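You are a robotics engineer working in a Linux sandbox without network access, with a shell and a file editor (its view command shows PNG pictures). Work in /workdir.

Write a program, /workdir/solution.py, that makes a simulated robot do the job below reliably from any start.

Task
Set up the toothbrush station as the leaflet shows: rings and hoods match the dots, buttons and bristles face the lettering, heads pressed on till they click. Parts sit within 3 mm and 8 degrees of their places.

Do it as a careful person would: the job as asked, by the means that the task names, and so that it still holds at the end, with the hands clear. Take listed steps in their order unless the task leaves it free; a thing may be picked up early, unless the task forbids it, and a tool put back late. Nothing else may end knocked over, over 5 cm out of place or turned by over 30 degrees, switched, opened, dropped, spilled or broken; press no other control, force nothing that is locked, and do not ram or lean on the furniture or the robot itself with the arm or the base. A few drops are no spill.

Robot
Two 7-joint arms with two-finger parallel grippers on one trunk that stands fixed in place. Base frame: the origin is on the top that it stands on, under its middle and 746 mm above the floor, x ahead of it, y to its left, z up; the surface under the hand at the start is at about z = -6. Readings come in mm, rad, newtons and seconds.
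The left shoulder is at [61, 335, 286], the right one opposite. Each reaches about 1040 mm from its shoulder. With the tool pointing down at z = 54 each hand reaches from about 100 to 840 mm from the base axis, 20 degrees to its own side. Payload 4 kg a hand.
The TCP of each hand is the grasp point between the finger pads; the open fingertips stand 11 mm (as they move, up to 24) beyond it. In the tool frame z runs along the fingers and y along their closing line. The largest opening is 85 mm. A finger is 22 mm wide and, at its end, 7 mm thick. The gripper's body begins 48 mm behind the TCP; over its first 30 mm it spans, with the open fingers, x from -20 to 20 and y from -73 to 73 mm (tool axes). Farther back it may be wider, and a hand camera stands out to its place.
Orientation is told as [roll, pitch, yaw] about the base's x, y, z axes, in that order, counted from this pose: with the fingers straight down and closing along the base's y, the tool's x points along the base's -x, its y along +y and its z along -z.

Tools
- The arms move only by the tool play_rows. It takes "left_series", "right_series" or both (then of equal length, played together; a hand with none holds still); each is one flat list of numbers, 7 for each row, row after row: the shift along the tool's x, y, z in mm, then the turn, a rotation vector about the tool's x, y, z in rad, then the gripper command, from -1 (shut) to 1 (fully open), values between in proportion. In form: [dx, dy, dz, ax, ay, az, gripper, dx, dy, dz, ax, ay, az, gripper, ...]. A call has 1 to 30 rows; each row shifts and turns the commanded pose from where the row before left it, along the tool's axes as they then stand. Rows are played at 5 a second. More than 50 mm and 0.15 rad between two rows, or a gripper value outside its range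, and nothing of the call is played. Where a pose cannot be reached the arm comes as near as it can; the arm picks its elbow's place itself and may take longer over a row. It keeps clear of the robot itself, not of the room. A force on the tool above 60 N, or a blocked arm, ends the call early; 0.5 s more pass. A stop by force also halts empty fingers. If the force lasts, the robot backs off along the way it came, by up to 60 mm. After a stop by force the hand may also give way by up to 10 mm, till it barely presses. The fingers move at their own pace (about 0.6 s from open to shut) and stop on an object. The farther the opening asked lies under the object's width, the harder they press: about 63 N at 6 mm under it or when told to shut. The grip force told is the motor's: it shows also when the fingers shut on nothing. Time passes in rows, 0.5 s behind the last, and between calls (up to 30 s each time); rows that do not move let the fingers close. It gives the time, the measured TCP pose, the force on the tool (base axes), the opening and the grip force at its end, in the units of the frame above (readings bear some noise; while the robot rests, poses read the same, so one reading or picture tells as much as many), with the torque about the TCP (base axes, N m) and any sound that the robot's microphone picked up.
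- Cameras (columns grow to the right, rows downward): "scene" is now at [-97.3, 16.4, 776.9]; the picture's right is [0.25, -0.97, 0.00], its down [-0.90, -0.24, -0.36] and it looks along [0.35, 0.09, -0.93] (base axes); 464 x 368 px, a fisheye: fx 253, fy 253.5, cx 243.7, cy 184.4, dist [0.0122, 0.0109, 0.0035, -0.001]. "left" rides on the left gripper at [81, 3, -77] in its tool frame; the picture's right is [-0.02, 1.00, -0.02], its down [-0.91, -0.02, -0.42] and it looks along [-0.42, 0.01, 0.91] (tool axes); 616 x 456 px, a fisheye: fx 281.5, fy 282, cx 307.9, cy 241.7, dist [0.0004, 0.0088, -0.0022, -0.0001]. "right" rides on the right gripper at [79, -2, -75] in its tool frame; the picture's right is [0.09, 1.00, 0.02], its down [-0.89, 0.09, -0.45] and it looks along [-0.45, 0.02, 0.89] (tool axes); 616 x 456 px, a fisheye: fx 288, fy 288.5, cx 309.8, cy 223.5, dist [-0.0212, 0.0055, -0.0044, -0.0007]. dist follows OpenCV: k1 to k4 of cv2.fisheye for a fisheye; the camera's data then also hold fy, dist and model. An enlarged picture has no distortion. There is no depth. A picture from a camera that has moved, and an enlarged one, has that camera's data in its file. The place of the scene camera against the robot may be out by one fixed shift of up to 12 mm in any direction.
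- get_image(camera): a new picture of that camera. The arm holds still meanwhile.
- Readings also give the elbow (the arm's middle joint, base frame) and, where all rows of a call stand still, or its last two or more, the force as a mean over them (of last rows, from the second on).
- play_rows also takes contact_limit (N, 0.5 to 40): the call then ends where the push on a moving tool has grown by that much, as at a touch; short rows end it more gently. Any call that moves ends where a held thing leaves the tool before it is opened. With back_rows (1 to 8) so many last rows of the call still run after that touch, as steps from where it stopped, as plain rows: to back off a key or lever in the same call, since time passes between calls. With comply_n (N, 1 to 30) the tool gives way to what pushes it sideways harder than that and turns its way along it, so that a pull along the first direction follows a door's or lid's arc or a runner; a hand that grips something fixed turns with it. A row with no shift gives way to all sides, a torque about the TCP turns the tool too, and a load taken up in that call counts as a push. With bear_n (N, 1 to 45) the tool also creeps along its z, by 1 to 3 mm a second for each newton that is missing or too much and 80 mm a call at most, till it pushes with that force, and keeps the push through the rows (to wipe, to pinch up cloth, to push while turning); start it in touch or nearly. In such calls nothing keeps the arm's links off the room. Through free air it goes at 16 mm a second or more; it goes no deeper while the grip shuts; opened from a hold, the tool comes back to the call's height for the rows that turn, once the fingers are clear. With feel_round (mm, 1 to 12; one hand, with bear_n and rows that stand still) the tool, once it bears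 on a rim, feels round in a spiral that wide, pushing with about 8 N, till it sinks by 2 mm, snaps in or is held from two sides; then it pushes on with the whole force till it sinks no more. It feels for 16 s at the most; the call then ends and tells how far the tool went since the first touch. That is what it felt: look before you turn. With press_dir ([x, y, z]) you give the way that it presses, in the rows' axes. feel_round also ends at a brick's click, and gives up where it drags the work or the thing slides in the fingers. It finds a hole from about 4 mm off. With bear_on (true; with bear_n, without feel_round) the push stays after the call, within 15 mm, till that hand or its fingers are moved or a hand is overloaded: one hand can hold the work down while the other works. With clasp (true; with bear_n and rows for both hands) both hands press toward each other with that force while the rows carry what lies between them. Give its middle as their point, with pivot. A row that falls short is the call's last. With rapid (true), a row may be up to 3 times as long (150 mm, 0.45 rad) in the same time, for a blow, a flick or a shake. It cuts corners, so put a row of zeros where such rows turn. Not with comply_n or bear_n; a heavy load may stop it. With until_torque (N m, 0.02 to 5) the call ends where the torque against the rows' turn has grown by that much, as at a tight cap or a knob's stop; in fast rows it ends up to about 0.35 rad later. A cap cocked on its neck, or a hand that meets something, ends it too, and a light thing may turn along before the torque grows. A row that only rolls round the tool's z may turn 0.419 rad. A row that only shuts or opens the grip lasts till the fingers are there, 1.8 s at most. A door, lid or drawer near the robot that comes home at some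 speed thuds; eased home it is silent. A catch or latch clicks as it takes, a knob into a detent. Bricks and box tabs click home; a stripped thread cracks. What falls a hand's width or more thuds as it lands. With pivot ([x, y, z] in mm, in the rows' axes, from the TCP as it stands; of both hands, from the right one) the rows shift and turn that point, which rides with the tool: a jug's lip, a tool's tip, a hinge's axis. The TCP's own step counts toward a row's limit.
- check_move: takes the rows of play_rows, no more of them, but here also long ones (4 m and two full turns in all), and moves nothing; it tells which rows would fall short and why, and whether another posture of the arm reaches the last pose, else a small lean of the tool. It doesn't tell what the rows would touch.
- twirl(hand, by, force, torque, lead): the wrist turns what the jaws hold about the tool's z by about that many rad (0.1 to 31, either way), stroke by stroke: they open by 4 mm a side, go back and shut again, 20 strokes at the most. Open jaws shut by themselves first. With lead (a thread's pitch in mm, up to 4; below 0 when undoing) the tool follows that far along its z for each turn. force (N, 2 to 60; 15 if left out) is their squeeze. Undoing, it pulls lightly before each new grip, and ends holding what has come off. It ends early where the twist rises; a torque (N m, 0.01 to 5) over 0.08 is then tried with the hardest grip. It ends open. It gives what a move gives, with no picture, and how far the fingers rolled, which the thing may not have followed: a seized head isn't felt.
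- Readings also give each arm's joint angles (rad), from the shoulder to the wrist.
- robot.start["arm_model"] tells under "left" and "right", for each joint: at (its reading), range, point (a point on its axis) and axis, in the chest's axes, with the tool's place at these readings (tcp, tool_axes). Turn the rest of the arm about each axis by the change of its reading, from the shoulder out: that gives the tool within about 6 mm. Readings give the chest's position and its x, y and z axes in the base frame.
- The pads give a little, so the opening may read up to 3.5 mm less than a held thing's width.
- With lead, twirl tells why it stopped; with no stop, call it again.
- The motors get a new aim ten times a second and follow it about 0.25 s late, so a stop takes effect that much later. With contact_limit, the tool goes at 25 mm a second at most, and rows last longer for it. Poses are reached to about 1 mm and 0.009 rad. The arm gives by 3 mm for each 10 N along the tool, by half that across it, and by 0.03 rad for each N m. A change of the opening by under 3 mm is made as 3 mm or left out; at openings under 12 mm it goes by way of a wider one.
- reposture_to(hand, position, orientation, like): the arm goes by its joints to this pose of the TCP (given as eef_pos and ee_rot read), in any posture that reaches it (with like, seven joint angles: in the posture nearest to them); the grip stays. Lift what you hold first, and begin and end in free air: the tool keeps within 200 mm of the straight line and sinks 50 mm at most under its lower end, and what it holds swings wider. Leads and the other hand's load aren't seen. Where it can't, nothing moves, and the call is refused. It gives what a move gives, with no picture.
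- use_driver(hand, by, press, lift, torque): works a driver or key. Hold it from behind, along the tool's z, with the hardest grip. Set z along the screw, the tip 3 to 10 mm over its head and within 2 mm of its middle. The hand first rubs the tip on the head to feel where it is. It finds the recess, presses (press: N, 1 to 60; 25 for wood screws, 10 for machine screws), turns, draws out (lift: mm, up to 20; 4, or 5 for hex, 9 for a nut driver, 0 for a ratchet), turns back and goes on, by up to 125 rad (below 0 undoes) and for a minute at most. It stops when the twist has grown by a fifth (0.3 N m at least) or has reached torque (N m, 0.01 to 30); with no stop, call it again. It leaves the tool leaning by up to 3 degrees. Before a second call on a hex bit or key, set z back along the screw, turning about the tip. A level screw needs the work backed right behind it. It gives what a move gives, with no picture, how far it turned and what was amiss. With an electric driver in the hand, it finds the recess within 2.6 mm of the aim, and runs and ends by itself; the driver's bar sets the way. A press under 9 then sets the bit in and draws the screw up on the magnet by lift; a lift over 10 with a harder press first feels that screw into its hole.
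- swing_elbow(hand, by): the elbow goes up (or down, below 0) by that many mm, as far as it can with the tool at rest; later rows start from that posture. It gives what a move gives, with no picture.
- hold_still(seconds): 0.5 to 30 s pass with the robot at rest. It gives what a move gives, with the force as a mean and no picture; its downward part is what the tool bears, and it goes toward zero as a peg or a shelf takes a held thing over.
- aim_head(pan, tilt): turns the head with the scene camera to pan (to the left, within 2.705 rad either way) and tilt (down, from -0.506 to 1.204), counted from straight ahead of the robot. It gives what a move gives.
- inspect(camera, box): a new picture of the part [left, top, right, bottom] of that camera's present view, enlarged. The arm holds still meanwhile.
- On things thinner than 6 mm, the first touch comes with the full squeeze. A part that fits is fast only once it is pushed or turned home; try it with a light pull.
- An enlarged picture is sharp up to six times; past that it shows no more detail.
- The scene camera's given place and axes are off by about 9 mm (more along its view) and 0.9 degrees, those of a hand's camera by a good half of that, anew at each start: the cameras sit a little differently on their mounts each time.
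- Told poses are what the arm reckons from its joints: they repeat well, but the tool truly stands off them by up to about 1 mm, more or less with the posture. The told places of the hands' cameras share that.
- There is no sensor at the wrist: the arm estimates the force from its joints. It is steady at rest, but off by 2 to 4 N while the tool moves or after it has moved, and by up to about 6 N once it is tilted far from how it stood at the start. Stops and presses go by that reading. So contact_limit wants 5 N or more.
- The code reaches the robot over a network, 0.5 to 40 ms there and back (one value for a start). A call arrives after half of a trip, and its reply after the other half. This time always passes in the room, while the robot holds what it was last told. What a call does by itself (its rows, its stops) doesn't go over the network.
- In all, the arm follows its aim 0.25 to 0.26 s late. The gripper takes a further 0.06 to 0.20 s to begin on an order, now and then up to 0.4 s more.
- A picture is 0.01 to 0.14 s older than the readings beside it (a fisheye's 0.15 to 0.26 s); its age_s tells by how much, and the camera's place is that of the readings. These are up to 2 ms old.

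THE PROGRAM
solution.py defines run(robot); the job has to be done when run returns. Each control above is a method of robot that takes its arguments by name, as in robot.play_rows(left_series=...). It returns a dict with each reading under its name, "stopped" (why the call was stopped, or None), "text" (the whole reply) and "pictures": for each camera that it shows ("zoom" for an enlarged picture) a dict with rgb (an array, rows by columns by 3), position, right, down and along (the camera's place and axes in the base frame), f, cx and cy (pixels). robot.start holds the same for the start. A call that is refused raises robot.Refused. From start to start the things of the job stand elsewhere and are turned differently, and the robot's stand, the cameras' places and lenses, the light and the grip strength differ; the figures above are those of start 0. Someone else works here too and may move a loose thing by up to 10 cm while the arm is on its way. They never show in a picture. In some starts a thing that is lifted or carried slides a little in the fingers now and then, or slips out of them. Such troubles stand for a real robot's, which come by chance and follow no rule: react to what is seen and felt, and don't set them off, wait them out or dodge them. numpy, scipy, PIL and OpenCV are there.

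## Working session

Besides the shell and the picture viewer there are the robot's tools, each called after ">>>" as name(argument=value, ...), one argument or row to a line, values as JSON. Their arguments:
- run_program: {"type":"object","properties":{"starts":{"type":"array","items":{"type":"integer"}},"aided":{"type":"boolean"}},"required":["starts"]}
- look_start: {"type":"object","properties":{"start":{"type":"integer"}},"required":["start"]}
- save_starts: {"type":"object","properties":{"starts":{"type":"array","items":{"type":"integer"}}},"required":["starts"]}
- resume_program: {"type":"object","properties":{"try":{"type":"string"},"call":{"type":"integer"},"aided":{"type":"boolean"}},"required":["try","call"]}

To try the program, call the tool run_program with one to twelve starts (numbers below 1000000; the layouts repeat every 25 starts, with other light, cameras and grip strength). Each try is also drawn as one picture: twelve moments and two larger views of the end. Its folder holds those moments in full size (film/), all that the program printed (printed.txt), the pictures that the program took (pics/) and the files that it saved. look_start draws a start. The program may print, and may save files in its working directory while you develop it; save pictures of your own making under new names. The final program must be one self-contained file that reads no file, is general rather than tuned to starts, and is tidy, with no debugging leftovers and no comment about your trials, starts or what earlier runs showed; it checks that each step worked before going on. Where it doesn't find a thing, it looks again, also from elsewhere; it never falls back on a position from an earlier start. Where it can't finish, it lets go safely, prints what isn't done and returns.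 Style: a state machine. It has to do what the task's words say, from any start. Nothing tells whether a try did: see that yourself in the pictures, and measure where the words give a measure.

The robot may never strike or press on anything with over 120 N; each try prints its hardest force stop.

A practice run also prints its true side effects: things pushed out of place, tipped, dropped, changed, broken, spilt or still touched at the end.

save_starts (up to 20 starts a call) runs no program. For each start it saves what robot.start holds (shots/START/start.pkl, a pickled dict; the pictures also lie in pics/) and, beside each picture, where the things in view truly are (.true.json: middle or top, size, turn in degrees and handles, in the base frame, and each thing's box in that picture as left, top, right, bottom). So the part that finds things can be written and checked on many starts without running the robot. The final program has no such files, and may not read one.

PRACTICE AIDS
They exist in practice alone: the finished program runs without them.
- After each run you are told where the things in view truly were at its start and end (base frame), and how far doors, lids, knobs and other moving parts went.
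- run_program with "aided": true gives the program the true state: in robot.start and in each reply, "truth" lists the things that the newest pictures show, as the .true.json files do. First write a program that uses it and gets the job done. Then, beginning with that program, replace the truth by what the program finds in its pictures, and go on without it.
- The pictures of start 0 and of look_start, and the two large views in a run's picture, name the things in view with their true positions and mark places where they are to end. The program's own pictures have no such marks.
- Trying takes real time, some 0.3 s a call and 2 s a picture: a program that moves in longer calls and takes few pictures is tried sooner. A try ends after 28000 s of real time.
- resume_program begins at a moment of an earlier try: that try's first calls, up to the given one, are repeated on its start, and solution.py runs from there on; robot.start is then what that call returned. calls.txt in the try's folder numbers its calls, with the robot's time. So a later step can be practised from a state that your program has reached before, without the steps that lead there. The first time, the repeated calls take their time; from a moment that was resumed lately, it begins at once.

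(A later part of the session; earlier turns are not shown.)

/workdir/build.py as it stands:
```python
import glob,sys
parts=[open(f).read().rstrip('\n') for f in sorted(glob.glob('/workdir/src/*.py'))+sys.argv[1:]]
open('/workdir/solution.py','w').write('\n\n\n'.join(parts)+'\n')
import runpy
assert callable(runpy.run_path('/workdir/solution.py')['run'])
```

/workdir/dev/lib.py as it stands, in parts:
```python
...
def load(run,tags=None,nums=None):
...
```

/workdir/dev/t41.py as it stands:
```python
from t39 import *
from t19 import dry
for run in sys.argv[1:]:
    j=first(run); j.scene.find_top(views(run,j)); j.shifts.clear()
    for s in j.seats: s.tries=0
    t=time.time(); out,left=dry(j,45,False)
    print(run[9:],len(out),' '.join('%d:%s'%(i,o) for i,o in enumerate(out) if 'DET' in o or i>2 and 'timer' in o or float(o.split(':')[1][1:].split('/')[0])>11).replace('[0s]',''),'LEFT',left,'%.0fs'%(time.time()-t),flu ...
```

```bash
cd /workdir && ls runs | tail -40; python -c "
import pickle
print([r for r,_ in pickle.load(open('dev/tops.pkl','rb'))])"; cat dev/t19.py dev/t39.py; cat dev/hook.py
```

```text
030_start27
030_start28
030_start30
030_start32
030_start33
030_start34
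031_start27
031_start30
032_start30
033_start30
034_start25
034_start26
034_start27
034_start28
034_start29
034_start31
034_start32
034_start34
035_start25
035_start27
035_start28
035_start30
036_start51
036_start53
036_start54
036_start56
036_start57
036_start58
036_start59
037_start50
037_start52
037_start55
037_start59
037_start78
037_start81
038_start10
038_start11
038_start12
038_start13
038_start14
['038_start10', '038_start11', '038_start12', '038_start13', '038_start14', '037_start50', '037_start52', '037_start55', '037_start59', '037_start78', '037_start81', '036_start54', '036_start51', '036_start57', '036_start58']
from lib import *
def ps(P): return '(%.0f %.0f %.0f %.0f° lean %.0f)'%(*P[:3,3],np.degrees(yaw_of(P)),np.degrees(lean_of(P)))
def dry(j,most=30,show=True):
    out=[]
    for k in range(most):
        for s in j.seats: s.inspected=True
        j.examined=set(j.scene.parts); j.surveys=99
        t=time.time(); r=j.choose(); m=j.move
        if r.name!='APPROACH': break
        tw=j.scene.rack_of(m.part.at(m.goal)) is not None
        out.append('%s%s:%s%.0f/%.1f,%.1f[%.0fs]'%('' if j.seat else 'TW-' if tw else 'DET-',m.part.kind,m.arm.name[0],m.cost-5,np.pi-lean_of(m.pick),np.pi-lean_of(m.goal@m.grasp),time.time()-t)+('' if j.seat or tw else ps(m.goal)))
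        m.part.pose=m.goal
        if j.seat: j.seat.part=m.part
    left=[str(s) for s in j.seats if not s.part]
    if show: print(' '.join(out).replace('[0s]',''),'LEFT',left)
    return out,left
def first(run): return job(run,min(int(f.split('job')[-1][:4]) for f in glob.glob(f'/workdir/runs/{run}/job*')))
if __name__=='__main__':
    for a in sys.argv[1:]:
        run,_,n=a.partition(':'); print(a); j=job(run,int(n)) if n else first(run); j.shifts.clear(); j.pressing=()
        for s in j.seats: s.tries=0
        for a in j.arms: a.failed=[]
        dry(j)
from lib import *
from t19 import first
from PIL import Image
ims=[]
def views(run,j):
    V=load(run,['SURVEY','CALIB'],range(0,125)); cam={a.name:a.camera for a in j.arms}
    for v in V: v.camera=cam[v.camera.name]; v.settle()
    return V
if __name__=='__main__':
  for run in sys.argv[1:]:
    j=first(run); S=j.scene; V=views(run,j); S.find_leaflet(V); L=S.props['leaflet']; B=best_views(L,V,12)
    print(run,L.scale,L.pose[:3,3],agreement(L,B))
    for v in B[:12:3]: ims.append(draw(v,[L],size=300,text=run[9:]))
  Image.fromarray(np.vstack([np.hstack(ims[i:i+4]) for i in range(0,len(ims),4)])).save('/tmp/a.png')
import pickle,time
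_LOG=open('log.txt','w'); _N=[0,0]
np.set_printoptions(precision=2,suppress=True,linewidth=200)
def log(*a): print(*a,file=_LOG,flush=True)
class Spy:
    def __init__(s,robot):
        s._r=robot; s.start=robot.start; s.Refused=robot.Refused; s.truth=robot.start.get('truth')
    def __getattr__(s,k):
        f=getattr(s._r,k)
        def g(**kw):
            try: r=f(**kw)
            except s.Refused as e:
                log('   REFUSED',k,e); raise
            _N[0]+=1; s.last=r
            if r.get('pictures'): s.truth=r.get('truth')
            h=kw.get('hand') or ('left' if 'left_series' in kw else 'right')
            ex=[l for l in r['text'].split('\n') if l and not l.startswith(('t:','left_','right_','chest','head pan','left joints','right joints'))]
            if h+'_eef_pos' in r:
                o={a:b for a,b in kw.items() if 'series' not in a and a not in('position','orientation','like','hand')}
                log('   #%d %.1f'%(_N[0],r['t']),k[:4],len(kw.get(h+'_series',[]))//7,o or '',h[0],r[h+'_eef_pos'],r[h+'_ee_rot'],'F',r[h+'_ft_force'],'Tz',r[h+'_ft_torque'][2],'o',r[h+'_opening'],r[h+'_gripper_force'],'q',np.round(r[h+'_joint angles'],1).tolist(),r['stopped'] or '',ex or '')
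            elif k=='check_move' and 'every row' not in r['text']: log('   #%d'%_N[0],r['text'][:400])
            return r
        return g
_look=Arm.look
def _spy_look(self,points):
    v=_look(self,points); r=self.robot.last; c=dict(r['pictures']['zoom']); v.number=_N[0]
    c['rgb']=cv2.imencode('.png',c['rgb'])[1]
    pickle.dump(dict(cam=c,hand=self.name,pose=self.pose,opening=self.opening,truth=r.get('truth'),correction=self.camera.correction,bias=self.camera.bias,white=self.camera.white,tag=getattr(self,'tag','')),open('v%04d.pkl'%_N[0],'wb'))
    log('   look #%d'%_N[0],getattr(self,'tag',''))
    return v
Arm.look=_spy_look
def _ps(P): return '(%.1f %.1f %.1f | %.1f° lean %.1f°)'%(*P[:3,3],np.degrees(yaw_of(P)),np.degrees(lean_of(P)))
_J=[None]
def _vs(th):
    c=[t for t in (_J[0].robot.truth or []) if t['name'].endswith(str(th))]
    if not c: return ''
    t=min(c,key=lambda t:norm(th.middle-t['centre']))
    if norm(th.middle-t['centre'])>20 and th.kind in('head','handle','beaker'): return ''
    return ' TRUTH-err %s %.1f° tilt %s'%(np.round(th.middle-t['centre'],1),np.degrees(wrap(yaw_of(th.pose)-np.radians(t['yaw']),2*np.pi/SYMMETRY[th.kind]))*(SYMMETRY[th.kind]<3),t['tilt'])
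def _wrap(name):
    f=getattr(Job,name)
    def g(self):
        _J[0]=self
        for a in self.arms: a.tag=name.upper()+(' '+self.move.part.kind if self.move else '')
        log('>>',name.upper(),'#%d'%_N[0]); t=time.process_time()
        K=self.scene.things() if self.scene else []; U=self.unexamined() if self.scene else []; H=self.held; P=None if H is None else self.place; I=[(s,s.part) for s in self.seats if s.part and not s.inspected]
        try: r=f(self)
        except Exception as e: log('!! EXC',name,'#%d'%_N[0],type(e).__name__,[l for l in str(e).split('\n') if not l.startswith(('t:','left_','right_','chest','head pan','left joints','right joints'))]); raise
        m=self.move
        try:
          if name in('find','search'):
              for th in self.scene.things() if self.scene else ():
                  if th not in K: log(' =' if self.surveys==1 and name=='find' else '!! found' if th in self.scene.parts else ' =',th,_ps(th.pose),np.round(th.scale,3) if th not in self.scene.parts else '',_vs(th))
              for kind,colour in self.missing() if self.scene else ():
                  log('!! missing',kind,colour,[(t['centre'],t['tilt']) for t in self.robot.truth or [] if t['name'].endswith((colour+' ' if colour else '')+kind) and all(norm(p.middle-t['centre'])>10 for p in self.scene.parts)])
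          if name=='choose' and r.name=='APPROACH': log('==','#%d'%_N[0],m.part,'' if self.seat else 'TWIST' if self.scene.rack_of(m.part.at(m.goal)) else 'DETOUR !!',m.arm.name,'cost %.1f'%m.cost,'tilt %.2f %.2f'%(np.pi-lean_of(m.pick),np.pi-lean_of(m.goal@m.grasp)),'w %.1f'%m.width,m.opening,'grasp',m.grasp[:3,3],_ps(m.part.pose),'cpu %.1f'%(time.process_time()-t))
          if name=='examine': log(' * examine',[(_ps(p.pose),_vs(p)) for p in U[:1]],'rack',_ps(self.scene.props['rack'].pose) if 'rack' in self.scene.props else '')
          if name=='aim':
              D=self.held; log(' * aim',m.part,'foot',(D-H)[:3,3],'rot',np.degrees(rotvec(D@inverse(H))),_AG[0],_vs(m.part),'goal',(self.goal-m.goal)[:3,3])
          if name in('insert','press'): log(' *',name,m.part,(m.arm.pose-P)[:3,3],r.name,'clicks',m.arm.clicks)
          if name=='inspect':
              for s,p in I:
                  G=s.goal(self.scene.station); log(' * inspect',p,'OK' if s.part else 'BAD !!',p.middle-p.at(G).middle,'%.1f° lean %.1f°'%(np.degrees(wrap(yaw_of(p.pose)-yaw_of(G),2*np.pi/SYMMETRY[p.kind])),np.degrees(lean_of(p.pose))),getattr(p,'ag',0),_vs(p))
          if r.name in('SEARCH','RECOVER','SURVEY') and name!='prepare' or (name,r.name) in(('verify','INSPECT'),('insert','AIM'),('approach','CHOOSE')): log('!!',name,'->',r.name,'#%d'%_N[0],m and m.part,[str(p) for p in self.lost])
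          if name in('choose','aim','press','inspect','search','recover'):
              R=self.robot; self.robot=None
              for a in self.arms: a.robot=None
              try: open('job%04d_%s.pkl'%(_N[0],r.name),'wb').write(_dumps(self))
              finally:
                  self.robot=R
                  for a in self.arms: a.robot=R
        except Exception:
          import traceback; log('!! HOOK',traceback.format_exc())
        return r
    setattr(Job,name,g)
import io
class _P(pickle.Pickler):
    def persistent_id(s,o):
        if isinstance(o,type) and globals().get(o.__name__) is o: return o.__name__
class _U(pickle.Unpickler):
    def persistent_load(s,n): return globals()[n]
def _dumps(o): b=io.BytesIO(); _P(b).dump(o); return b.getvalue()
if 'Job' in globals():
    for _s in State:
        if hasattr(Job,_s.name.lower()): _wrap(_s.name.lower())
    _track=Scene.track
    def _tr(self,th,*a,**k):
        P=th.pose; r=_track(self,th,*a,**k); log(' * track',th,r,(th.pose-P)[:3,3],'%.1f°'%np.degrees(wrap(yaw_of(th.pose)-yaw_of(P))),_AG[0],_vs(th)); return r
    Scene.track=_tr
if 'run' in globals(): run2=run
def run(robot):
    robot=Spy(robot); t0=time.time()
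    try: run2(robot)
    except Exception:
        import traceback; print(traceback.format_exc()[-300:]); log(traceback.format_exc())
    log('wall',time.time()-t0,'cpu',time.process_time())
def load_job(robot,path):
    j=_U(open('/workdir/runs/'+path,'rb')).load(); j.robot=robot
    for a in j.arms: a.robot=robot; a.read(robot.start); a.aim=a.pose if norm((a.aim-a.pose)[:3,3])>14 else a.aim
    _N[0]=int(path.split('job')[-1][:4])
    return j
_play=Arm.play
def _pl(self,rows,goal,**o):
    r=_play(self,rows,goal,**o)
    if norm(np.array(rows).ravel())>0: log('     err',self.name[0],self.tag.replace(' ','_'),len(rows),'feel' if o else 'move',int(r),*np.round((self.pose-goal)[:3,3],1),*np.round(rotvec(self.pose@inverse(goal))*1000))
    return r
Arm.play=_pl
_AG=[0]; _ag=agreement
def agreement(th,*a,**k):
    r=_ag(th,*a,**k); _AG[0]=th.ag=np.array(r); return r
```

```bash
cd /workdir && cat src/k_job.py
```

```text
# ---------------------------------------------------------------- the job

STEPS = (("timer", "tray"), ("beaker",), ("handle",), ("ring",), ("head",), ("hood",))
# How far a part goes into or over its host, how far short of that it is already caught by it,
# from how far above it is aimed, and how far under its width the fingers are told to shut.
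Handling = collections.namedtuple("Handling", "entry slack hover squeeze")
HANDLING = {"timer": Handling(22, 10, 20, 5), "tray": Handling(22, 10, 20, 5), "beaker": Handling(22, 10, 20, 5),
            "handle": Handling(22, 10, 65, 8), "ring": Handling(33, 7, 18, 4), "head": Handling(24, 19, 20, 11),
            "hood": Handling(25, 10, 20, 4)}
# Camera places over one half of the table (x, y, azimuth), and toward a spot (distance, azimuth, tilt).
LOOKOUTS = ((170, 460, QUARTER), (430, 410, 0.0), (410, 130, 0.0), (170, 110, -QUARTER))
CLOSE_LOOKS = ((330, -2.6, -0.1), (380, -QUARTER, 0.2), (290, -0.2, -0.42), (320, 1.2, -0.1))
SEARCH_LOOKS = ((400, -2.6, -0.1), (430, -QUARTER, 0.1), (380, -0.2, -0.42), (400, 1.2, -0.1))
FRONT_LOOKS = ((320, -2.6, 0.2), (320, -3.5, 0.2))
ALL_ROUND = tuple((330, azimuth, 0.15) for azimuth in np.arange(-3, 5) * np.pi / 4)
TILES = corners((70, 320, 570), (-510, -255, 0, 255, 510), [20])
SURE, LIKELY = 0.95, 0.75  # ratings of a find
EASY = 6                   # the cost up to which a hold is an easy one
MOST_TRIES = 14
MOST_SHIFTS = 4
MOST_MISSES = 6
MOST_SURVEYS = 6
MOST_HALTS = 40

State = enum.Enum("State", "PREPARE SURVEY CALIBRATE FIND CHOOSE EXAMINE APPROACH GRASP TWIST LIFT CARRY AIM "
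                           "INSERT PRESS RELEASE VERIFY INSPECT SEARCH RECOVER FINISH DONE")


class Seat:
    """A part's place, at an offset from its host: the station, or the part in the seat below."""

    def __init__(self, kind, offset, colour=None, below=None, after=None):
        self.kind = kind
        self.offset = np.array(offset, float)
        self.position = self.offset + (below.position if below else 0)
        self.colour = colour
        self.below = below
        self.after = after or below
        self.part = None
        self.inspected = False
        self.tries = 0

    def __str__(self):
        return f"{self.colour} {self.kind}" if self.colour else self.kind

    @property
    def ready(self):
        return self.part is None and self.tries < MOST_TRIES and (self.after is None or self.after.part is not None)

    @property
    def covered(self):
        """The part that lies between the fingers as this seat's part is put over it."""
        return self.below.part if self.kind == "hood" else None

    def takes(self, part):
        return (part.kind, part.colour) == (self.kind, self.colour)

    def stack(self):
        """The seats under this one, and this one."""
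        return (self.after.stack() if self.after else []) + [self]

    def goal(self, station):
        on_part = self.below and self.below.part
        return standing(on_part.point(self.offset) if on_part else station.point(self.position), yaw_of(station.pose))

    def holds(self, part, station):
        """Whether a part sits well in this seat. A handle is at first held to half of what the task allows."""
        goal = self.goal(station)
        askew = wrap(yaw_of(part.pose) - yaw_of(goal), 2 * np.pi / SYMMETRY[self.kind]) * (SYMMETRY[self.kind] <= 2)
        angle = 0.07 if self.kind == "handle" and not self.inspected else 0.12
        return norm(part.middle - part.at(goal).middle) < 2.9 and max(abs(askew), lean_of(part.pose)) < angle

    def bed(self, station):
        """A part that sits well stands upright at its seat's height, more exactly than a picture tells."""
        self.part.pose = standing((*self.part.point((0, 0, self.part.shape.middle[2]))[:2], self.goal(station)[2, 3]),
                                  yaw_of(self.part.pose))


def seats_for(colours):
    """All seats in the leaflet's order, for the dots' colours from left to right."""
    wells = [Seat(kind, (*at, WELL_FLOOR)) for kind, at, _ in WELLS]
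    handles = [seat for seat in wells if seat.kind == "handle"]
    rings = [Seat("ring", (0, 0, 128), colours[COLUMNS.index(seat.offset[0])], seat) for seat in handles]
    heads = [Seat("head", (0, 0, 137.3), None, ring.below, ring) for ring in rings]
    hoods = [Seat("hood", (0, -4.25, 52.3), ring.colour, head) for ring, head in zip(rings, heads)]
    return wells + rings + heads + hoods


class Job:
    """The state machine. Each state is the method of its name, which returns the next state."""

    def __init__(self, robot):
        self.robot = robot
        self.arms = [Arm(robot, name) for name in ("left", "right")]
        self.arm = self.arms[0]  # the arm at work; the other one is parked
        self.scene = None
        self.seats = []
        self.move = None         # the planned Move of a part
        self.seat = None         # the seat that it goes to; None if it is only set down
        self.held = None         # its pose in the tool's frame while it is gripped
        self.origin = None       # its pose when it was lifted
        self.goal = None         # the pose at which it is to be let go
        self.lost = []           # parts that are no longer where they were
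        self.examined = set()    # the handles of which it is known how they are turned
        self.views = []          # those of the latest survey
        self.shifts = collections.Counter()  # how often each part has been moved other than to its seat
        self.pressing = ()       # the step for which room has just been made
        self.surveys = 0
        self.halts = 0
        self.misses = 0

    def run(self):
        state = State.PREPARE
        while state is not State.DONE:
            try:
                state = getattr(self, state.name.lower())()
            except (Halted, self.robot.Refused):
                self.halts += 1
                state = State.RECOVER if self.halts < MOST_HALTS else State.FINISH

    # -------- getting about

    def other(self, arm):
        return self.arms[arm is self.arms[0]]

    def parking(self, arm):
        """Where a hand waits: out of the other one's way, with the station in its camera's field."""
        middle = self.scene.station.middle[1] if self.scene else 0.0
        return hand_pose((280, np.clip(middle + arm.side * 380, -500, 400), 365), arm.side * QUARTER, 0.33)

    def nearer(self, spot):
        return self.arms[int(spot[1] < self.scene.station.middle[1])]

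    def park(self, arm):
        if apart(arm.aim, self.parking(arm), 5, 0.1):
            arm.move(arm.arc(arm.aim)[0])
            arm.swing(self.parking(arm))

    def engage(self, arm):
        self.park(self.other(arm))
        self.arm = arm

    def travel(self, goal, *load):
        """Brings the tool over all things to above a goal; higher while a tall part is unaccounted for.

        A load is carried low, and as little as may be over places from which it would be hard to get back."""
        arm, scene = self.arm, self.scene
        body = np.vstack([hand_skin(round(max(arm.opening, arm.asked)))[::3],
                          *(apply(self.held, part.shape.points) for part in load)])
        prisms = scene.prisms(*load)[len(scene.robot):]
        least = scene.table + max([45 if load else 105] + [2 * SHAPES[kind].radius + 30 for kind, _ in self.missing()])
        direct, *others = [route(arm, goal, body, prisms, least, via)
                           for via in (scene.courses(arm.aim[:3, 3], goal[:3, 3]) if load else [()])]
        others = [poses for poses in others if all(arm.posture(pose) is not None for pose in poses)]
        arm.follow(min([direct, *others], key=lambda poses: scene.risk(poses, body)), bool(load))

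    def look_round(self, spot, radius, looks):
        """Views of a spot from those of several sides that the hand can get to."""
        arm, views = self.arm, []
        prisms = self.obstacles(arm) if self.scene else []
        for distance, azimuth, tilt in looks:
            straight = arm.viewpoint(spot, distance, arm.side * azimuth, tilt)
            lens = (straight @ arm.mount)[:3, 3]
            for pose in (standing(lens, aside) @ shift(-lens) @ straight for aside in (0, 0.6, -0.6, 1.2, -1.2)):
                if strain(arm, pose) < np.inf and not crowding(apply(pose, hand_skin(round(FULL_OPENING))), prisms):
                    arm.move(arm.arc(pose)[0])
                    arm.asked = FULL_OPENING
                    arm.follow([*arm.arc(pose), pose])
                    views.append(arm.look(ball(spot, radius)))
                    break
        return views

    # -------- keeping track of the parts

    def loose(self):
        return [part for part in self.scene.parts if all(seat.part is not part for seat in self.seats)]

    def unexamined(self):
        return [part for part in self.loose() if part.kind == "handle" and part not in self.examined]

    def missing(self):
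        """How many parts of each (kind, colour) are still to be found."""
        return (collections.Counter((seat.kind, seat.colour) for seat in self.seats)
                - collections.Counter((part.kind, part.colour) for part in self.scene.parts))

    def find_missing(self, views, area, enough=SURE):
        """Looks for the missing parts in views: first for those that stand or lie flat, then for any other.

        Once a part has been lost and may lean anyhow, a flat guess has to be very good to end the search.
        Returns the leads to those that are still missing."""
        scene, rated = self.scene, collections.defaultdict(list)
        for stage, least in enumerate((SURE if scene.vacated else LIKELY, SURE, enough)):
            for (kind, colour), count in sorted(self.missing().items(), key=lambda item: -SHAPES[item[0][0]].radius):
                model = Thing(kind, scene.station.scale, np.eye(4), colour)
                if stage < 2:
                    sides = SIDES[kind] if stage else (-Z, *SIDES[kind]) if kind == "hood" else (-Z,)
                    guesses, spread = scene.flat_guesses(model, count, views, area, sides), ON_SUPPORT
                else:
                    guesses, spread = strays(model, views, area, scene.relief), ANY_WAY
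                rated[kind, colour] += scene.rate(guesses, views, spread)
                for part in scene.adopt(rated[kind, colour], count, least, views):
                    if kind == "handle" and lean_of(part.pose) < 0.1 and not scene.rack_of(part):
                        scene.find_rack(part, views)
        return [lead for key in self.missing() for lead in scene.leads(rated[key])]

    def look_near(self, thing, enough):
        """If the like of a thing is missing, looks round its place from close by. Returns further leads."""
        if not self.missing()[thing.kind, thing.colour]:
            return []
        spot = thing.middle * (1, 1, 0)
        self.engage(self.nearer(spot))
        area = np.clip(area_round(spot[None], 190), *TABLE)
        return self.find_missing(self.look_round(spot, 170, SEARCH_LOOKS), area, enough)

    def lose(self, part):
        self.scene.parts.remove(part)
        self.lost.append(part)
        self.scene.vacated.append(part.middle)
        return State.SEARCH

    def holding(self):
        return self.arm.opening > max(self.arm.asked + 1, self.move.width - 5)

    @property
    def place(self):
        """The tool's pose that brings the held part to its goal."""
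        return self.goal @ inverse(self.held)

    # -------- planning

    def obstacles(self, arm, *but):
        parked = Prism(outline(800, 100, at=self.parking(self.other(arm))[:2, 3]))
        return self.scene.prisms(*but) + self.scene.walls + [parked]

    def plan(self, part, goals, *but, **options):
        return plan_move(part, goals, {arm: self.obstacles(arm, part, *but) for arm in self.arms}, **options)

    def can_pick(self, part, limit, *but, coming=()):
        """Whether a hand can take a part at a cost under a limit, with some things gone and these prisms added."""
        obstacles = {arm: [*self.obstacles(arm, part, *but), *coming] for arm in self.arms}
        return any(best_hold(arm, part, grasp, obstacles[arm]).cost < limit for grasp in grasps_of(part, True) for arm in self.arms)

    def candidates(self, seat):
        """The loose parts for a seat. One that lies across it or is nearly in it is the only one."""
        spot = seat.goal(self.scene.station)[:3, 3]
        parts = [part for part in self.loose() if seat.takes(part)]
        return [part for part in parts if Prism(part.points()).beside(spot) < 15 and part.top > spot[2]] or parts

    def jam(self, part):
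        rack = self.scene.rack_of(part) if part.kind == "handle" else None
        return untwist(part, rack) if rack else 0.0

    def plan_twist(self, seat):
        """A Move that frees a handle in the rack, while the others still weigh that down. A stubborn one waits for room."""
        parts = self.candidates(seat)
        for part in parts:
            if self.jam(part) and self.shifts[part] < 2 * (1 + len(COLUMNS) - len(parts)):
                yield self.plan(part, [spun(part, self.jam(part)).pose])

    def plan_seating(self, seat):
        """The best Move of a part straight into a seat."""
        moves = [self.plan(part, [seat.goal(self.scene.station)], seat.covered) for part in self.candidates(seat)]
        yield from sorted(filter(None, moves), key=lambda move: (abs(self.jam(move.part)), move.cost))

    def plan_detour(self, seat):
        """A Move of a part to a free spot, from where it can be brought on to a seat."""
        for part in self.candidates(seat):
            stops = self.scene.free_poses(part, (-Z, *SIDES[part.kind]) if lean_of(part.pose) > 0.3 else (-Z,))
            yield self.plan(part, [seat.goal(self.scene.station)], seat.covered, stops=stops)

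    def plan_aside(self, part):
        """A Move of a part to a free spot. Before a handle leaves the rack, those that jam there are freed."""
        if self.scene.rack_of(part):
            yield from self.plan_twist(next(seat for seat in self.seats if seat.takes(part)))
        yield self.plan(part, self.scene.free_poses(part, [-part.pose[2, :3]]), seating=False)

    def plan_clearing(self, seat):
        """A Move that takes a neighbour out of the way of a part for a seat; at need one that is seated already."""
        seated = [other.part for other in self.seats if other.part and other.kind in ("timer", "tray", "beaker")]
        for part in self.candidates(seat):
            loose = sorted(self.loose(), key=lambda other: -norm(other.middle - part.middle))
            near = [other for other in seated + loose[:-1] if self.shifts[other] < MOST_SHIFTS
                    and norm(other.middle - part.middle) < part.shape.radius + 2 * other.shape.radius + 50]
            for limit in (EASY, np.inf):
                if self.can_pick(part, limit, *near):
                    for other in list(near):
< truncated lines 287-372 >
....EXAMINE
            planners = self.plan_twist, self.plan_seating, self.plan_detour, self.plan_clearing
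            for planner, seat in (*zip([self.plan_ahead], ready), *itertools.product(planners, ready)):
                self.move = next(filter(None, planner(seat)), None)
                if self.move and self.move.part in self.unexamined():
                    return State.EXAMINE
                if self.move:
                    self.seat = None if apart(self.move.goal, seat.goal(self.scene.station), 1, 4) else seat
                    seat.tries += planner in (self.plan_seating, self.plan_detour)
                    self.shifts[self.move.part] += self.seat is None
                    self.pressing = kinds if planner == self.plan_clearing else ()
                    return State.APPROACH
            if any(seat.part and not seat.inspected for seat in seats):
                return State.INSPECT
            if any(self.missing()[seat.kind, seat.colour] for seat in ready) and self.surveys < MOST_SURVEYS:
                return State.SURVEY
            for seat in ready:
                for part in self.candidates(seat):
                    if self.scene.misses_at(part) < 2:
                        seat.tries += 1
                        return self.lose(part)
        return State.FINISH

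    def examine(self):
        """Looks at loose handles from all round to see how they and their rack are turned."""
        first = self.unexamined()[0]
        parts = [part for part in self.unexamined() if norm(part.middle - first.middle) < 200]
        self.examined.update(parts)
        spot = np.mean([part.middle for part in parts], 0)
        self.engage(self.nearer(spot))
        views = self.look_round(spot, max(norm(part.middle - spot) for part in parts) + 80, ALL_ROUND)
        for part in parts if views else ():
            part.pose = oriented(part, views, self.scene.blockers(part)).pose
        if views and self.scene.rack_of(first):
            self.scene.find_rack(first, views)
        return State.CHOOSE

    def approach(self):
        """Comes down over the part, looking twice whether it and its neighbours are still there."""
        arm, part = self.move.arm, self.move.part
        self.engage(arm)
        arm.asked = self.move.opening
        planned = self.move.pick
        self.travel(planned)
        views = [arm.look(ball(part.middle, 120))]
        for other in self.loose():
            if norm(other.middle - part.middle) < 180 and not self.scene.misses_at(other) and self.scene.gone(other, views[0]):
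                return self.lose(other)
        self.scene.track(part, views, ON_SUPPORT)
        if apart(planned, self.move.pick, 9, 0.25):
            return State.CHOOSE
        arm.move(shift(Z * self.move.clearance) @ self.move.pick, speed=100, settle=2)
        views.append(arm.look(ball(part.middle, part.shape.radius + 12)))
        if part.kind != "handle":
            part.pose = oriented(part, views, self.scene.blockers(part)).pose
        if not self.scene.track(part, views, NEARBY):
            return self.lose(part)
        return State.CHOOSE if apart(planned, self.move.pick, 9, 0.25) else State.GRASP

    def grasp(self):
        """Shuts the fingers on the part; their opening has to be its width then."""
        arm, part, pick = self.arm, self.move.part, self.move.pick
        above = shift(Z * self.move.clearance) @ pick
        arm.move(above, speed=50)
        arm.feel(pick)
        if (arm.pose - pick)[2, 3] < 3:
            arm.grip(self.move.width - HANDLING[part.kind].squeeze)
            if self.holding() and arm.opening < self.move.width + 2 + 18 * abs(pick[2, 1]):
                for seat in self.seats:
                    seat.part = None if seat.part is part else seat.part
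                self.held = centred(inverse(arm.pose) @ part.pose @ self.move.spin, self.move.grasp)
                self.goal, self.origin = self.move.goal, arm.pose @ self.held
                self.misses = arm.clicks = 0
                if self.scene.rack_of(part.at(self.goal)):
                    return State.TWIST
                return State.LIFT if apart(self.origin, self.goal, 20, 0.3) else State.INSERT
            arm.grip(self.move.opening)
        arm.failed.append(pick)
        arm.move(above, speed=60)
        return self.lose(part)

    def twist(self):
        """Turns a handle in its socket, rocking it and pressing it down so that the rack stays."""
        arm, part = self.arm, self.move.part
        rack = self.scene.props["rack"]
        angle = wrap(yaw_of(self.goal) - yaw_of(self.origin))
        stages = int(abs(angle) / 0.27) + 1
        for _ in range(stages):
            arm.bear(33)
            rock(arm, part.point((0, 0, -2)), rack.pose[:3, 0], 3, twist=angle / stages)
        arm.ease()
        arm.failed.append(self.move.pick)
        return State.RELEASE

    def lift(self):
        """Raises the part. A handle is drawn by stages; if the rack comes along, it is put back and worked loose."""
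        arm, part, start = self.arm, self.move.part, self.arm.aim
        rack = self.scene.rack_of(part)
        if not rack:
            arm.move(shift(Z * 30) @ start, speed=40)
            return State.CARRY if self.holding() else State.RECOVER
        if self.misses:
            rock(arm, part.point((0, 0, 9)), rack.pose[:3, 0], 12, rise=20, swivel=0.12)
        for rise in (24 if self.misses else 12, 40):
            arm.move(shift(Z * rise) @ start, speed=30, settle=1)
            part.pose = arm.pose @ self.held
            if not self.holding():
                return State.RECOVER
            if self.scene.rack_rose([either.look(rack.points()) for either in self.arms], part, rise):
                arm.feel(start)
                part.pose = self.origin
                return self.miss(State.LIFT, 3)
        self.misses = 0
        return State.CARRY

    def carry(self):
        self.travel(self.place, self.move.part)
        return State.AIM if self.holding() else State.RECOVER

    def aim(self):
        """Hovers over the goal and sees how the part hangs in the fingers and where its host stands.

        A head that turns out to face the wrong way is set down again."""
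        arm, part, seat = self.arm, self.move.part, self.seat
        handling = HANDLING[part.kind]
        arm.move(shift(Z * (handling.entry * part.scale + handling.hover)) @ self.place, speed=100, settle=2)
        part.pose = arm.pose @ self.held
        points = np.vstack([ball(part.middle, part.shape.radius + 5), ball(self.goal[:3, 3] + Z * 10, 38)])
        own, aside = arm.look(points), self.other(arm).look(points)
        if seat:
            host, play = (seat.below.part, HOST_PLAY) if seat.below else (self.scene.station, STATION_PLAY)
            blockers = self.scene.blockers(host) + arm.solids()
            host = fit(host, [own], play, blockers, shift(host.point(seat.offset)))
            aside = aligned(aside, host, STATION_PLAY, blockers)
            self.goal = standing(host.point(seat.offset), yaw_of(self.goal))
        slid = [part.at(shift(Z * -drop) @ arm.pose @ turn(Y * angle) @ self.held)
                for drop in (0, 4, 8, 13) for angle in (0, -0.08, 0.08, -0.18, 0.18)]
        blockers = self.scene.blockers(part) + arm.solids()
        seen = best_fit(slid, [own, aside], IN_HAND, blockers, arm.pose)
        if agreement(seen, [own], blockers)[0] > 0.6:
            part.pose, self.held = seen.pose, inverse(arm.pose) @ seen.pose
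        if seat and part.kind == "head" and banding(part.at(part.pose @ turn(Z * np.pi)), [own]) > banding(part, [own]) + 0.12:
            return self.miss(State.AIM, MOST_MISSES)
        unsure = unit(arm.pose[:3, 0] * (1, 1, 0))
        self.goal = shift(unsure * 1.5 * (self.misses // 2) * (-1) ** self.misses) @ self.goal
        return State.INSERT

    def insert(self):
        """Lowers the part till it is borne. It has to have gone all the way by then."""
        arm, part = self.arm, self.move.part
        arm.move(at_height(self.place, max(arm.aim[2, 3], self.place[2, 3] + 4)), speed=25, turn_speed=0.2)
        borne = arm.feel(shift(Z * -9) @ self.place)
        short = (arm.pose - self.place)[2, 3]
        if not self.holding() or not self.seat:
            return State.RELEASE
        if borne and short < HANDLING[part.kind].slack:
            return State.PRESS if part.kind == "head" else State.RELEASE
        return self.miss(State.AIM, 2 - borne) if apart(self.origin, self.goal, 20, 0.3) else State.RELEASE

    def miss(self, again, weight=1):
        """Counts a failed go. After too many, the part is set down: on a free spot, or where it came from."""
        self.misses += weight
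        if self.misses < MOST_MISSES:
            return again
        arm, part = self.arm, self.move.part
        arm.failed.append(arm.pose)
        stuck = again is State.LIFT or not self.seat
        if self.seat and self.seat.after:
            self.seat.after.inspected = False
        self.seat, self.goal, self.misses = None, arm.pose @ self.held if stuck else self.origin, 0
        if stuck:
            return State.INSERT
        grasp, prisms, least = Grasp(0, inverse(self.held), self.move.width, False), self.obstacles(arm, part), np.inf
        for pose in self.scene.free_poses(part, [-Z]):
            hold = best_hold(arm, part.at(pose), grasp, prisms)
            if hold.cost < least:
                least, self.goal = hold.cost, pose @ hold.spin
        return State.CARRY

    def press(self):
        """Pushes the head on, harder and harder, till it clicks."""
        arm = self.arm
        with contextlib.suppress(Halted):
            for _ in range(22):
                if arm.force[2] > (12 if arm.clicks else 49):
                    break
                arm.move(shift(Z * -2) @ arm.aim, speed=12)
        arm.ease()
        return State.RELEASE

    def release(self):
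        arm, part = self.arm, self.move.part
        girth = 2 * np.abs(apply(self.held, part.shape.points)[:, 1]).max()
        arm.grip((self.move.width if self.seat else girth) + 8)
        top = max(part.at(pose).top for pose in (arm.pose @ self.held, self.goal))
        part.pose, self.held = self.goal, None
        if self.seat:
            self.seat.part, self.seat.inspected = part, False
        self.examined.discard(part)
        arm.move(shift(Z * (top + 12 - lowest_point(arm.pose, arm.asked))) @ arm.aim, speed=80, settle=2)
        return State.CHOOSE if self.scene.rack_of(part) else State.VERIFY

    def verify(self):
        """Sees whether the part stayed where it was let go."""
        part = self.move.part
        there = self.scene.track(part, [self.arm.look(ball(part.middle, part.shape.radius + 18))], NEARBY)
        if self.seat:
            return State.CHOOSE if there and self.seat.holds(part, self.scene.station) else State.INSPECT
        return State.CHOOSE if there else self.lose(part)

    def inspect(self):
        """Looks at newly seated parts, and those under them, from the front. One that sits badly counts as loose."""
        station = self.scene.station
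        stacks = [seat.stack() for seat in self.seats if seat.part and not seat.inspected]
        seats = [seat for seat in self.seats if seat.part and any(seat in stack for stack in stacks)]
        points = np.vstack([seat.part.points() for seat in seats] + [station.point(DOTS)])
        spot = (points.min(0) + points.max(0)) / 2
        views = []
        for arm in (self.arm, self.other(self.arm)):
            if len(views) < 2:
                self.engage(arm)
                views += self.look_round(spot, norm(points - spot).max() + 10, FRONT_LOOKS)
        views = [aligned(view, station, STATION_PLAY, self.scene.blockers(station)) for view in views]
        for seat in seats:
            part, blockers = seat.part, self.scene.blockers(seat.part)
            rises = np.linspace(0, HANDLING[part.kind].entry, 6)
            tips = (0, -0.18, 0.18) if part.kind == "tray" else (0,)
            guesses = [part.at(shift(Z * rise) @ part.pose @ turn(Y * tip)) for tip in tips for rise in rises]
            seen = best_fit(guesses, views, IN_SEAT, blockers)
            if (part.kind == "handle" and not (seat.holds(seen, station) and shade(seen, views, blockers) > 0.2)
                    or part.kind == "head" and banding(seen, views, blockers) < -0.1):
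                seen = fit(oriented(seen, views, blockers), views, IN_SEAT, blockers)
            part.pose = seen.pose
            if views and agreement(part, views, blockers)[0] < (0.5 if seat.holds(part, station) or seat.below else 0.72):
                seat.part = None
                self.lose(part)
            elif seat.holds(part, station):
                seat.bed(station)
            elif seat.tries < MOST_TRIES:
                seat.part = None
            seat.inspected = True
        return State.SEARCH if self.lost else State.CHOOSE

    def search(self):
        """Looks round where parts were last seen, and over the whole table if that doesn't do."""
        while self.lost:
            for lead in self.look_near(self.lost.pop(), SURE):
                self.look_near(lead, LIKELY)
        return State.SURVEY if self.missing() and self.surveys < MOST_SURVEYS else State.CHOOSE

    def recover(self):
        """Goes on after a move that was cut short or a part that left the fingers."""
        arm = self.arm
        if "the robot's body" in arm.text:
            arm.back_off()
        if not self.scene:
            return State.SURVEY if self.surveys < MOST_SURVEYS else State.FINISH
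        if self.held is None:
            if self.move:
                arm.failed.append(self.move.pick)
            return State.SEARCH if self.lost else State.CHOOSE
        arm.grip(arm.asked)
        if self.holding() and not self.scene.rack_of(self.move.part.at(arm.pose @ self.held)):
            return self.miss(State.CARRY, 3)
        if self.holding():
            self.seat, self.goal = None, self.origin
            arm.failed.append(self.move.pick)
            arm.feel(self.place)
        if norm((arm.pose - self.place)[:2, 3]) < 8:
            return State.RELEASE
        self.move.part.pose, self.held = arm.pose @ self.held, None
        arm.grip(self.move.opening)
        return self.lose(self.move.part)

    def finish(self):
        """Sets down what is still held, takes the hands away and tells what isn't done."""
        with contextlib.suppress(Halted, self.robot.Refused):
            if self.held is not None:
                self.arm.feel(at_height(self.arm.aim, self.scene.table))
                self.arm.grip(self.move.opening)
            self.park(self.arm)
        undone = [str(seat) for seat in self.seats if seat.part is None] if self.scene else ["any part (no station seen)"]
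        print("Not in place: " + ", ".join(undone) if undone else "The toothbrush station is set up.")
        return State.DONE


def run(robot):
    Job(robot).run()
```

```bash
cd /workdir && sed -n 285,375p src/k_job.py
```

```text
                if self.can_pick(part, limit, *near):
                    for other in list(near):
                        if self.can_pick(part, limit, *(rest for rest in near if rest is not other)):
                            near.remove(other)
                    yield from itertools.chain.from_iterable(map(self.plan_aside, near[::-1]))

    def plan_ahead(self, _):
        """A Move that takes a part from where a hand will hardly get at it once more seats are filled."""
        station, loose = self.scene.station, self.loose()
        for part in loose:
            if Prism(station.points()).beside(part.middle) < 100 and part.bottom < self.scene.table + 4 and self.shifts[part] < 2:
                last = max(index for index, seat in enumerate(self.seats) if seat.kind == part.kind)
                coming = [Prism(solid.points) for seat in self.seats[:last + 1] if not seat.part and self.candidates(seat) != [part]
                          for solid in Thing(seat.kind, station.scale, seat.goal(station)).solids()]
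                if coming and any(not self.can_pick(part, limit + 2, *loose, coming=coming) and self.can_pick(part, limit, *loose)
                                  for limit in (EASY, np.inf)):
                    yield from self.plan_aside(part)

    # -------- states

    def prepare(self):
        for arm in self.arms:
            arm.move(at_height(arm.aim, max(arm.aim[2, 3], 310)),
                     shift((320, arm.shoulder[1], 350) - arm.aim[:3, 3]) @ arm.aim)
        self.robot.aim_head(pan=0.0, tilt=1.05)
        self.park(self.arm)
        return State.SURVEY

    def survey(self):
        """Both hands look over the table, each time from somewhat different places."""
        swerve = 0.15 * ((self.surveys + 1) // 2) * (-1) ** self.surveys
        bias = self.scene.top.centre[1] / 1000 if self.scene else 0
        self.surveys += 1
        self.views = []
        for arm in self.arms:
            self.engage(arm)
            self.park(arm)
            arm.asked = FULL_OPENING
            for x, y, azimuth in LOOKOUTS:
                spot = np.array([x, (arm.side + bias) * y, 0.0])
                pose = arm.viewpoint(spot, 440, arm.side * azimuth + swerve, -0.42)
                arm.move(*arm.arc(pose), pose, settle=2)
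                self.views.append(arm.look(ball(spot, 400)))
                self.views += [arm.look(tile + corners((-150, 150), (-150, 150), [0])) for tile in TILES if arm.faces(tile)]
        return State.FIND if self.scene else State.CALIBRATE

    def calibrate(self):
        """Finds the station. Its dots, seen from all round, show how the hands' cameras sit."""
        again = State.SURVEY if self.surveys < MOST_SURVEYS else State.FINISH
        options = list(filter(None, (find_station(view, STATION_TOP - 5) for view in self.views)))
        if not options:
            return again
        station = max(options, key=lambda one: sum(not apart(one.pose, other.pose, 20, 0.1) for other in options))
        for arm in self.arms[::-1]:
            self.engage(arm)
            self.views += self.look_round(station.point(DOTS.mean(0)), 115, CLOSE_LOOKS)
        for reach in (20, 5):
            sightings = read_dots(self.views, station, reach)
            if len({(view.camera, index) for view, index, *_ in sightings}) < len(self.arms) * len(DOTS):
                return again
            station, misfit = fit_cameras(sightings, station)
        if misfit > 2:
            return again
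        balance(self.views, station)
        self.scene = Scene(station, [arm.shoulder for arm in self.arms])
        self.seats = seats_for(dot_colours(sightings))
        return State.FIND

    def find(self):
        """Finds the props and the parts in the survey's views."""
        self.park(self.arm)
        self.scene.find_top(self.views)
        self.scene.find_leaflet(self.views)
        self.scene.find_board(self.views)
        views, self.views = self.views, []
        for lead in self.find_missing(views, TABLE):
            self.look_near(lead, LIKELY)
        return State.CHOOSE

    def choose(self):
        """Plans the next move of the first step that isn't done. Each step is inspected before the next.

        A part for which there is no move is looked at anew."""
        for kinds in (self.pressing, *STEPS):
            seats = [seat for seat in self.seats if seat.kind in kinds]
            ready = [seat for seat in seats if seat.ready]
            if ready and "handle" in kinds and self.unexamined():
                return State.EXAMINE
            planners = self.plan_twist, self.plan_seating, self.plan_detour, self.plan_clearing
            for planner, seat in (*zip([self.plan_ahead], ready), *itertools.product(planners, ready)):
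                self.move = next(filter(None, planner(seat)), None)
```

```bash
cd /workdir/dev && (timeout 560 python t41.py 038_start10 038_start11 038_start12 037_start50 037_start52 036_start54 036_start57 > /tmp/d1.txt 2>&1 & timeout 560 python t41.py 038_start13 038_start14 037_start55 037_start59 037_start78 037_start81 036_start51 036_start58 > /tmp/d2.txt 2>&1; wait); cat /tmp/d1.txt /tmp/d2.txt
```

```text
10 23 5:TW-handle:l15/0.2,0.2 LEFT [] 17s
11 25 4:DET-handle:l7/0.2,0.2[4s](330 300 -4 -90° lean 0) 5:DET-handle:l9/0.2,0.2[3s](370 220 -4 60° lean 0) 6:timer:l11/0.5,0.5[1s] LEFT [] 26s
12 24 4:DET-handle:l7/0.0,0.0[3s](150 -140 -7 -90° lean 0) 5:timer:l10/0.5,0.5 LEFT [] 22s
50 25 1:DET-tray:l23/0.4,0.4[6s](150 80 -6 -60° lean 0) 18:DET-head:r15/0.0,0.0[7s](490 -238 -6 0° lean 0) LEFT [] 27s
52 22 11:ring:r17/0.2,0.3 LEFT [] 12s
54 22  LEFT [] 10s
57 24 7:TW-handle:l12/0.5,0.5 10:handle:l12/0.8,0.8 LEFT [] 10s
13 23 13:DET-ring:r27/0.3,0.3[3s](170 140 -4 0° lean 0) LEFT [] 16s
14 24 0:DET-hood:r4/0.0,0.0[1s](490 -180 -4 -90° lean 0) LEFT [] 15s
55 24 17:head:r12/0.0,0.0 22:DET-hood:r20/0.5,0.5[13s](150 74 2 -90° lean 90) LEFT [] 26s
59 22  LEFT [] 18s
78 25 1:DET-tray:l21/0.5,0.5[8s](150 100 -3 -60° lean 0) 18:DET-head:r19/0.2,0.3[10s](352 -219 -3 -60° lean 0) LEFT [] 28s
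81 24 10:handle:l12/0.6,0.6 17:DET-head:r18/0.5,0.5[6s](148 -180 0 90° lean 0) LEFT [] 20s
51 22 15:DET-head:r19/0.2,0.2[6s](372 -461 -3 -120° lean 0) LEFT [] 19s
58 24 22:DET-hood:r14/0.0,0.0[2s](490 -460 -6 -30° lean 0) LEFT [] 13s
```

```bash
cd /workdir && python build.py dev/hook.py && rm -f log.txt && rm -rf dev/src_039 && cp -r src dev/src_039 && wc -l solution.py
```

```text
2521 solution.py
```

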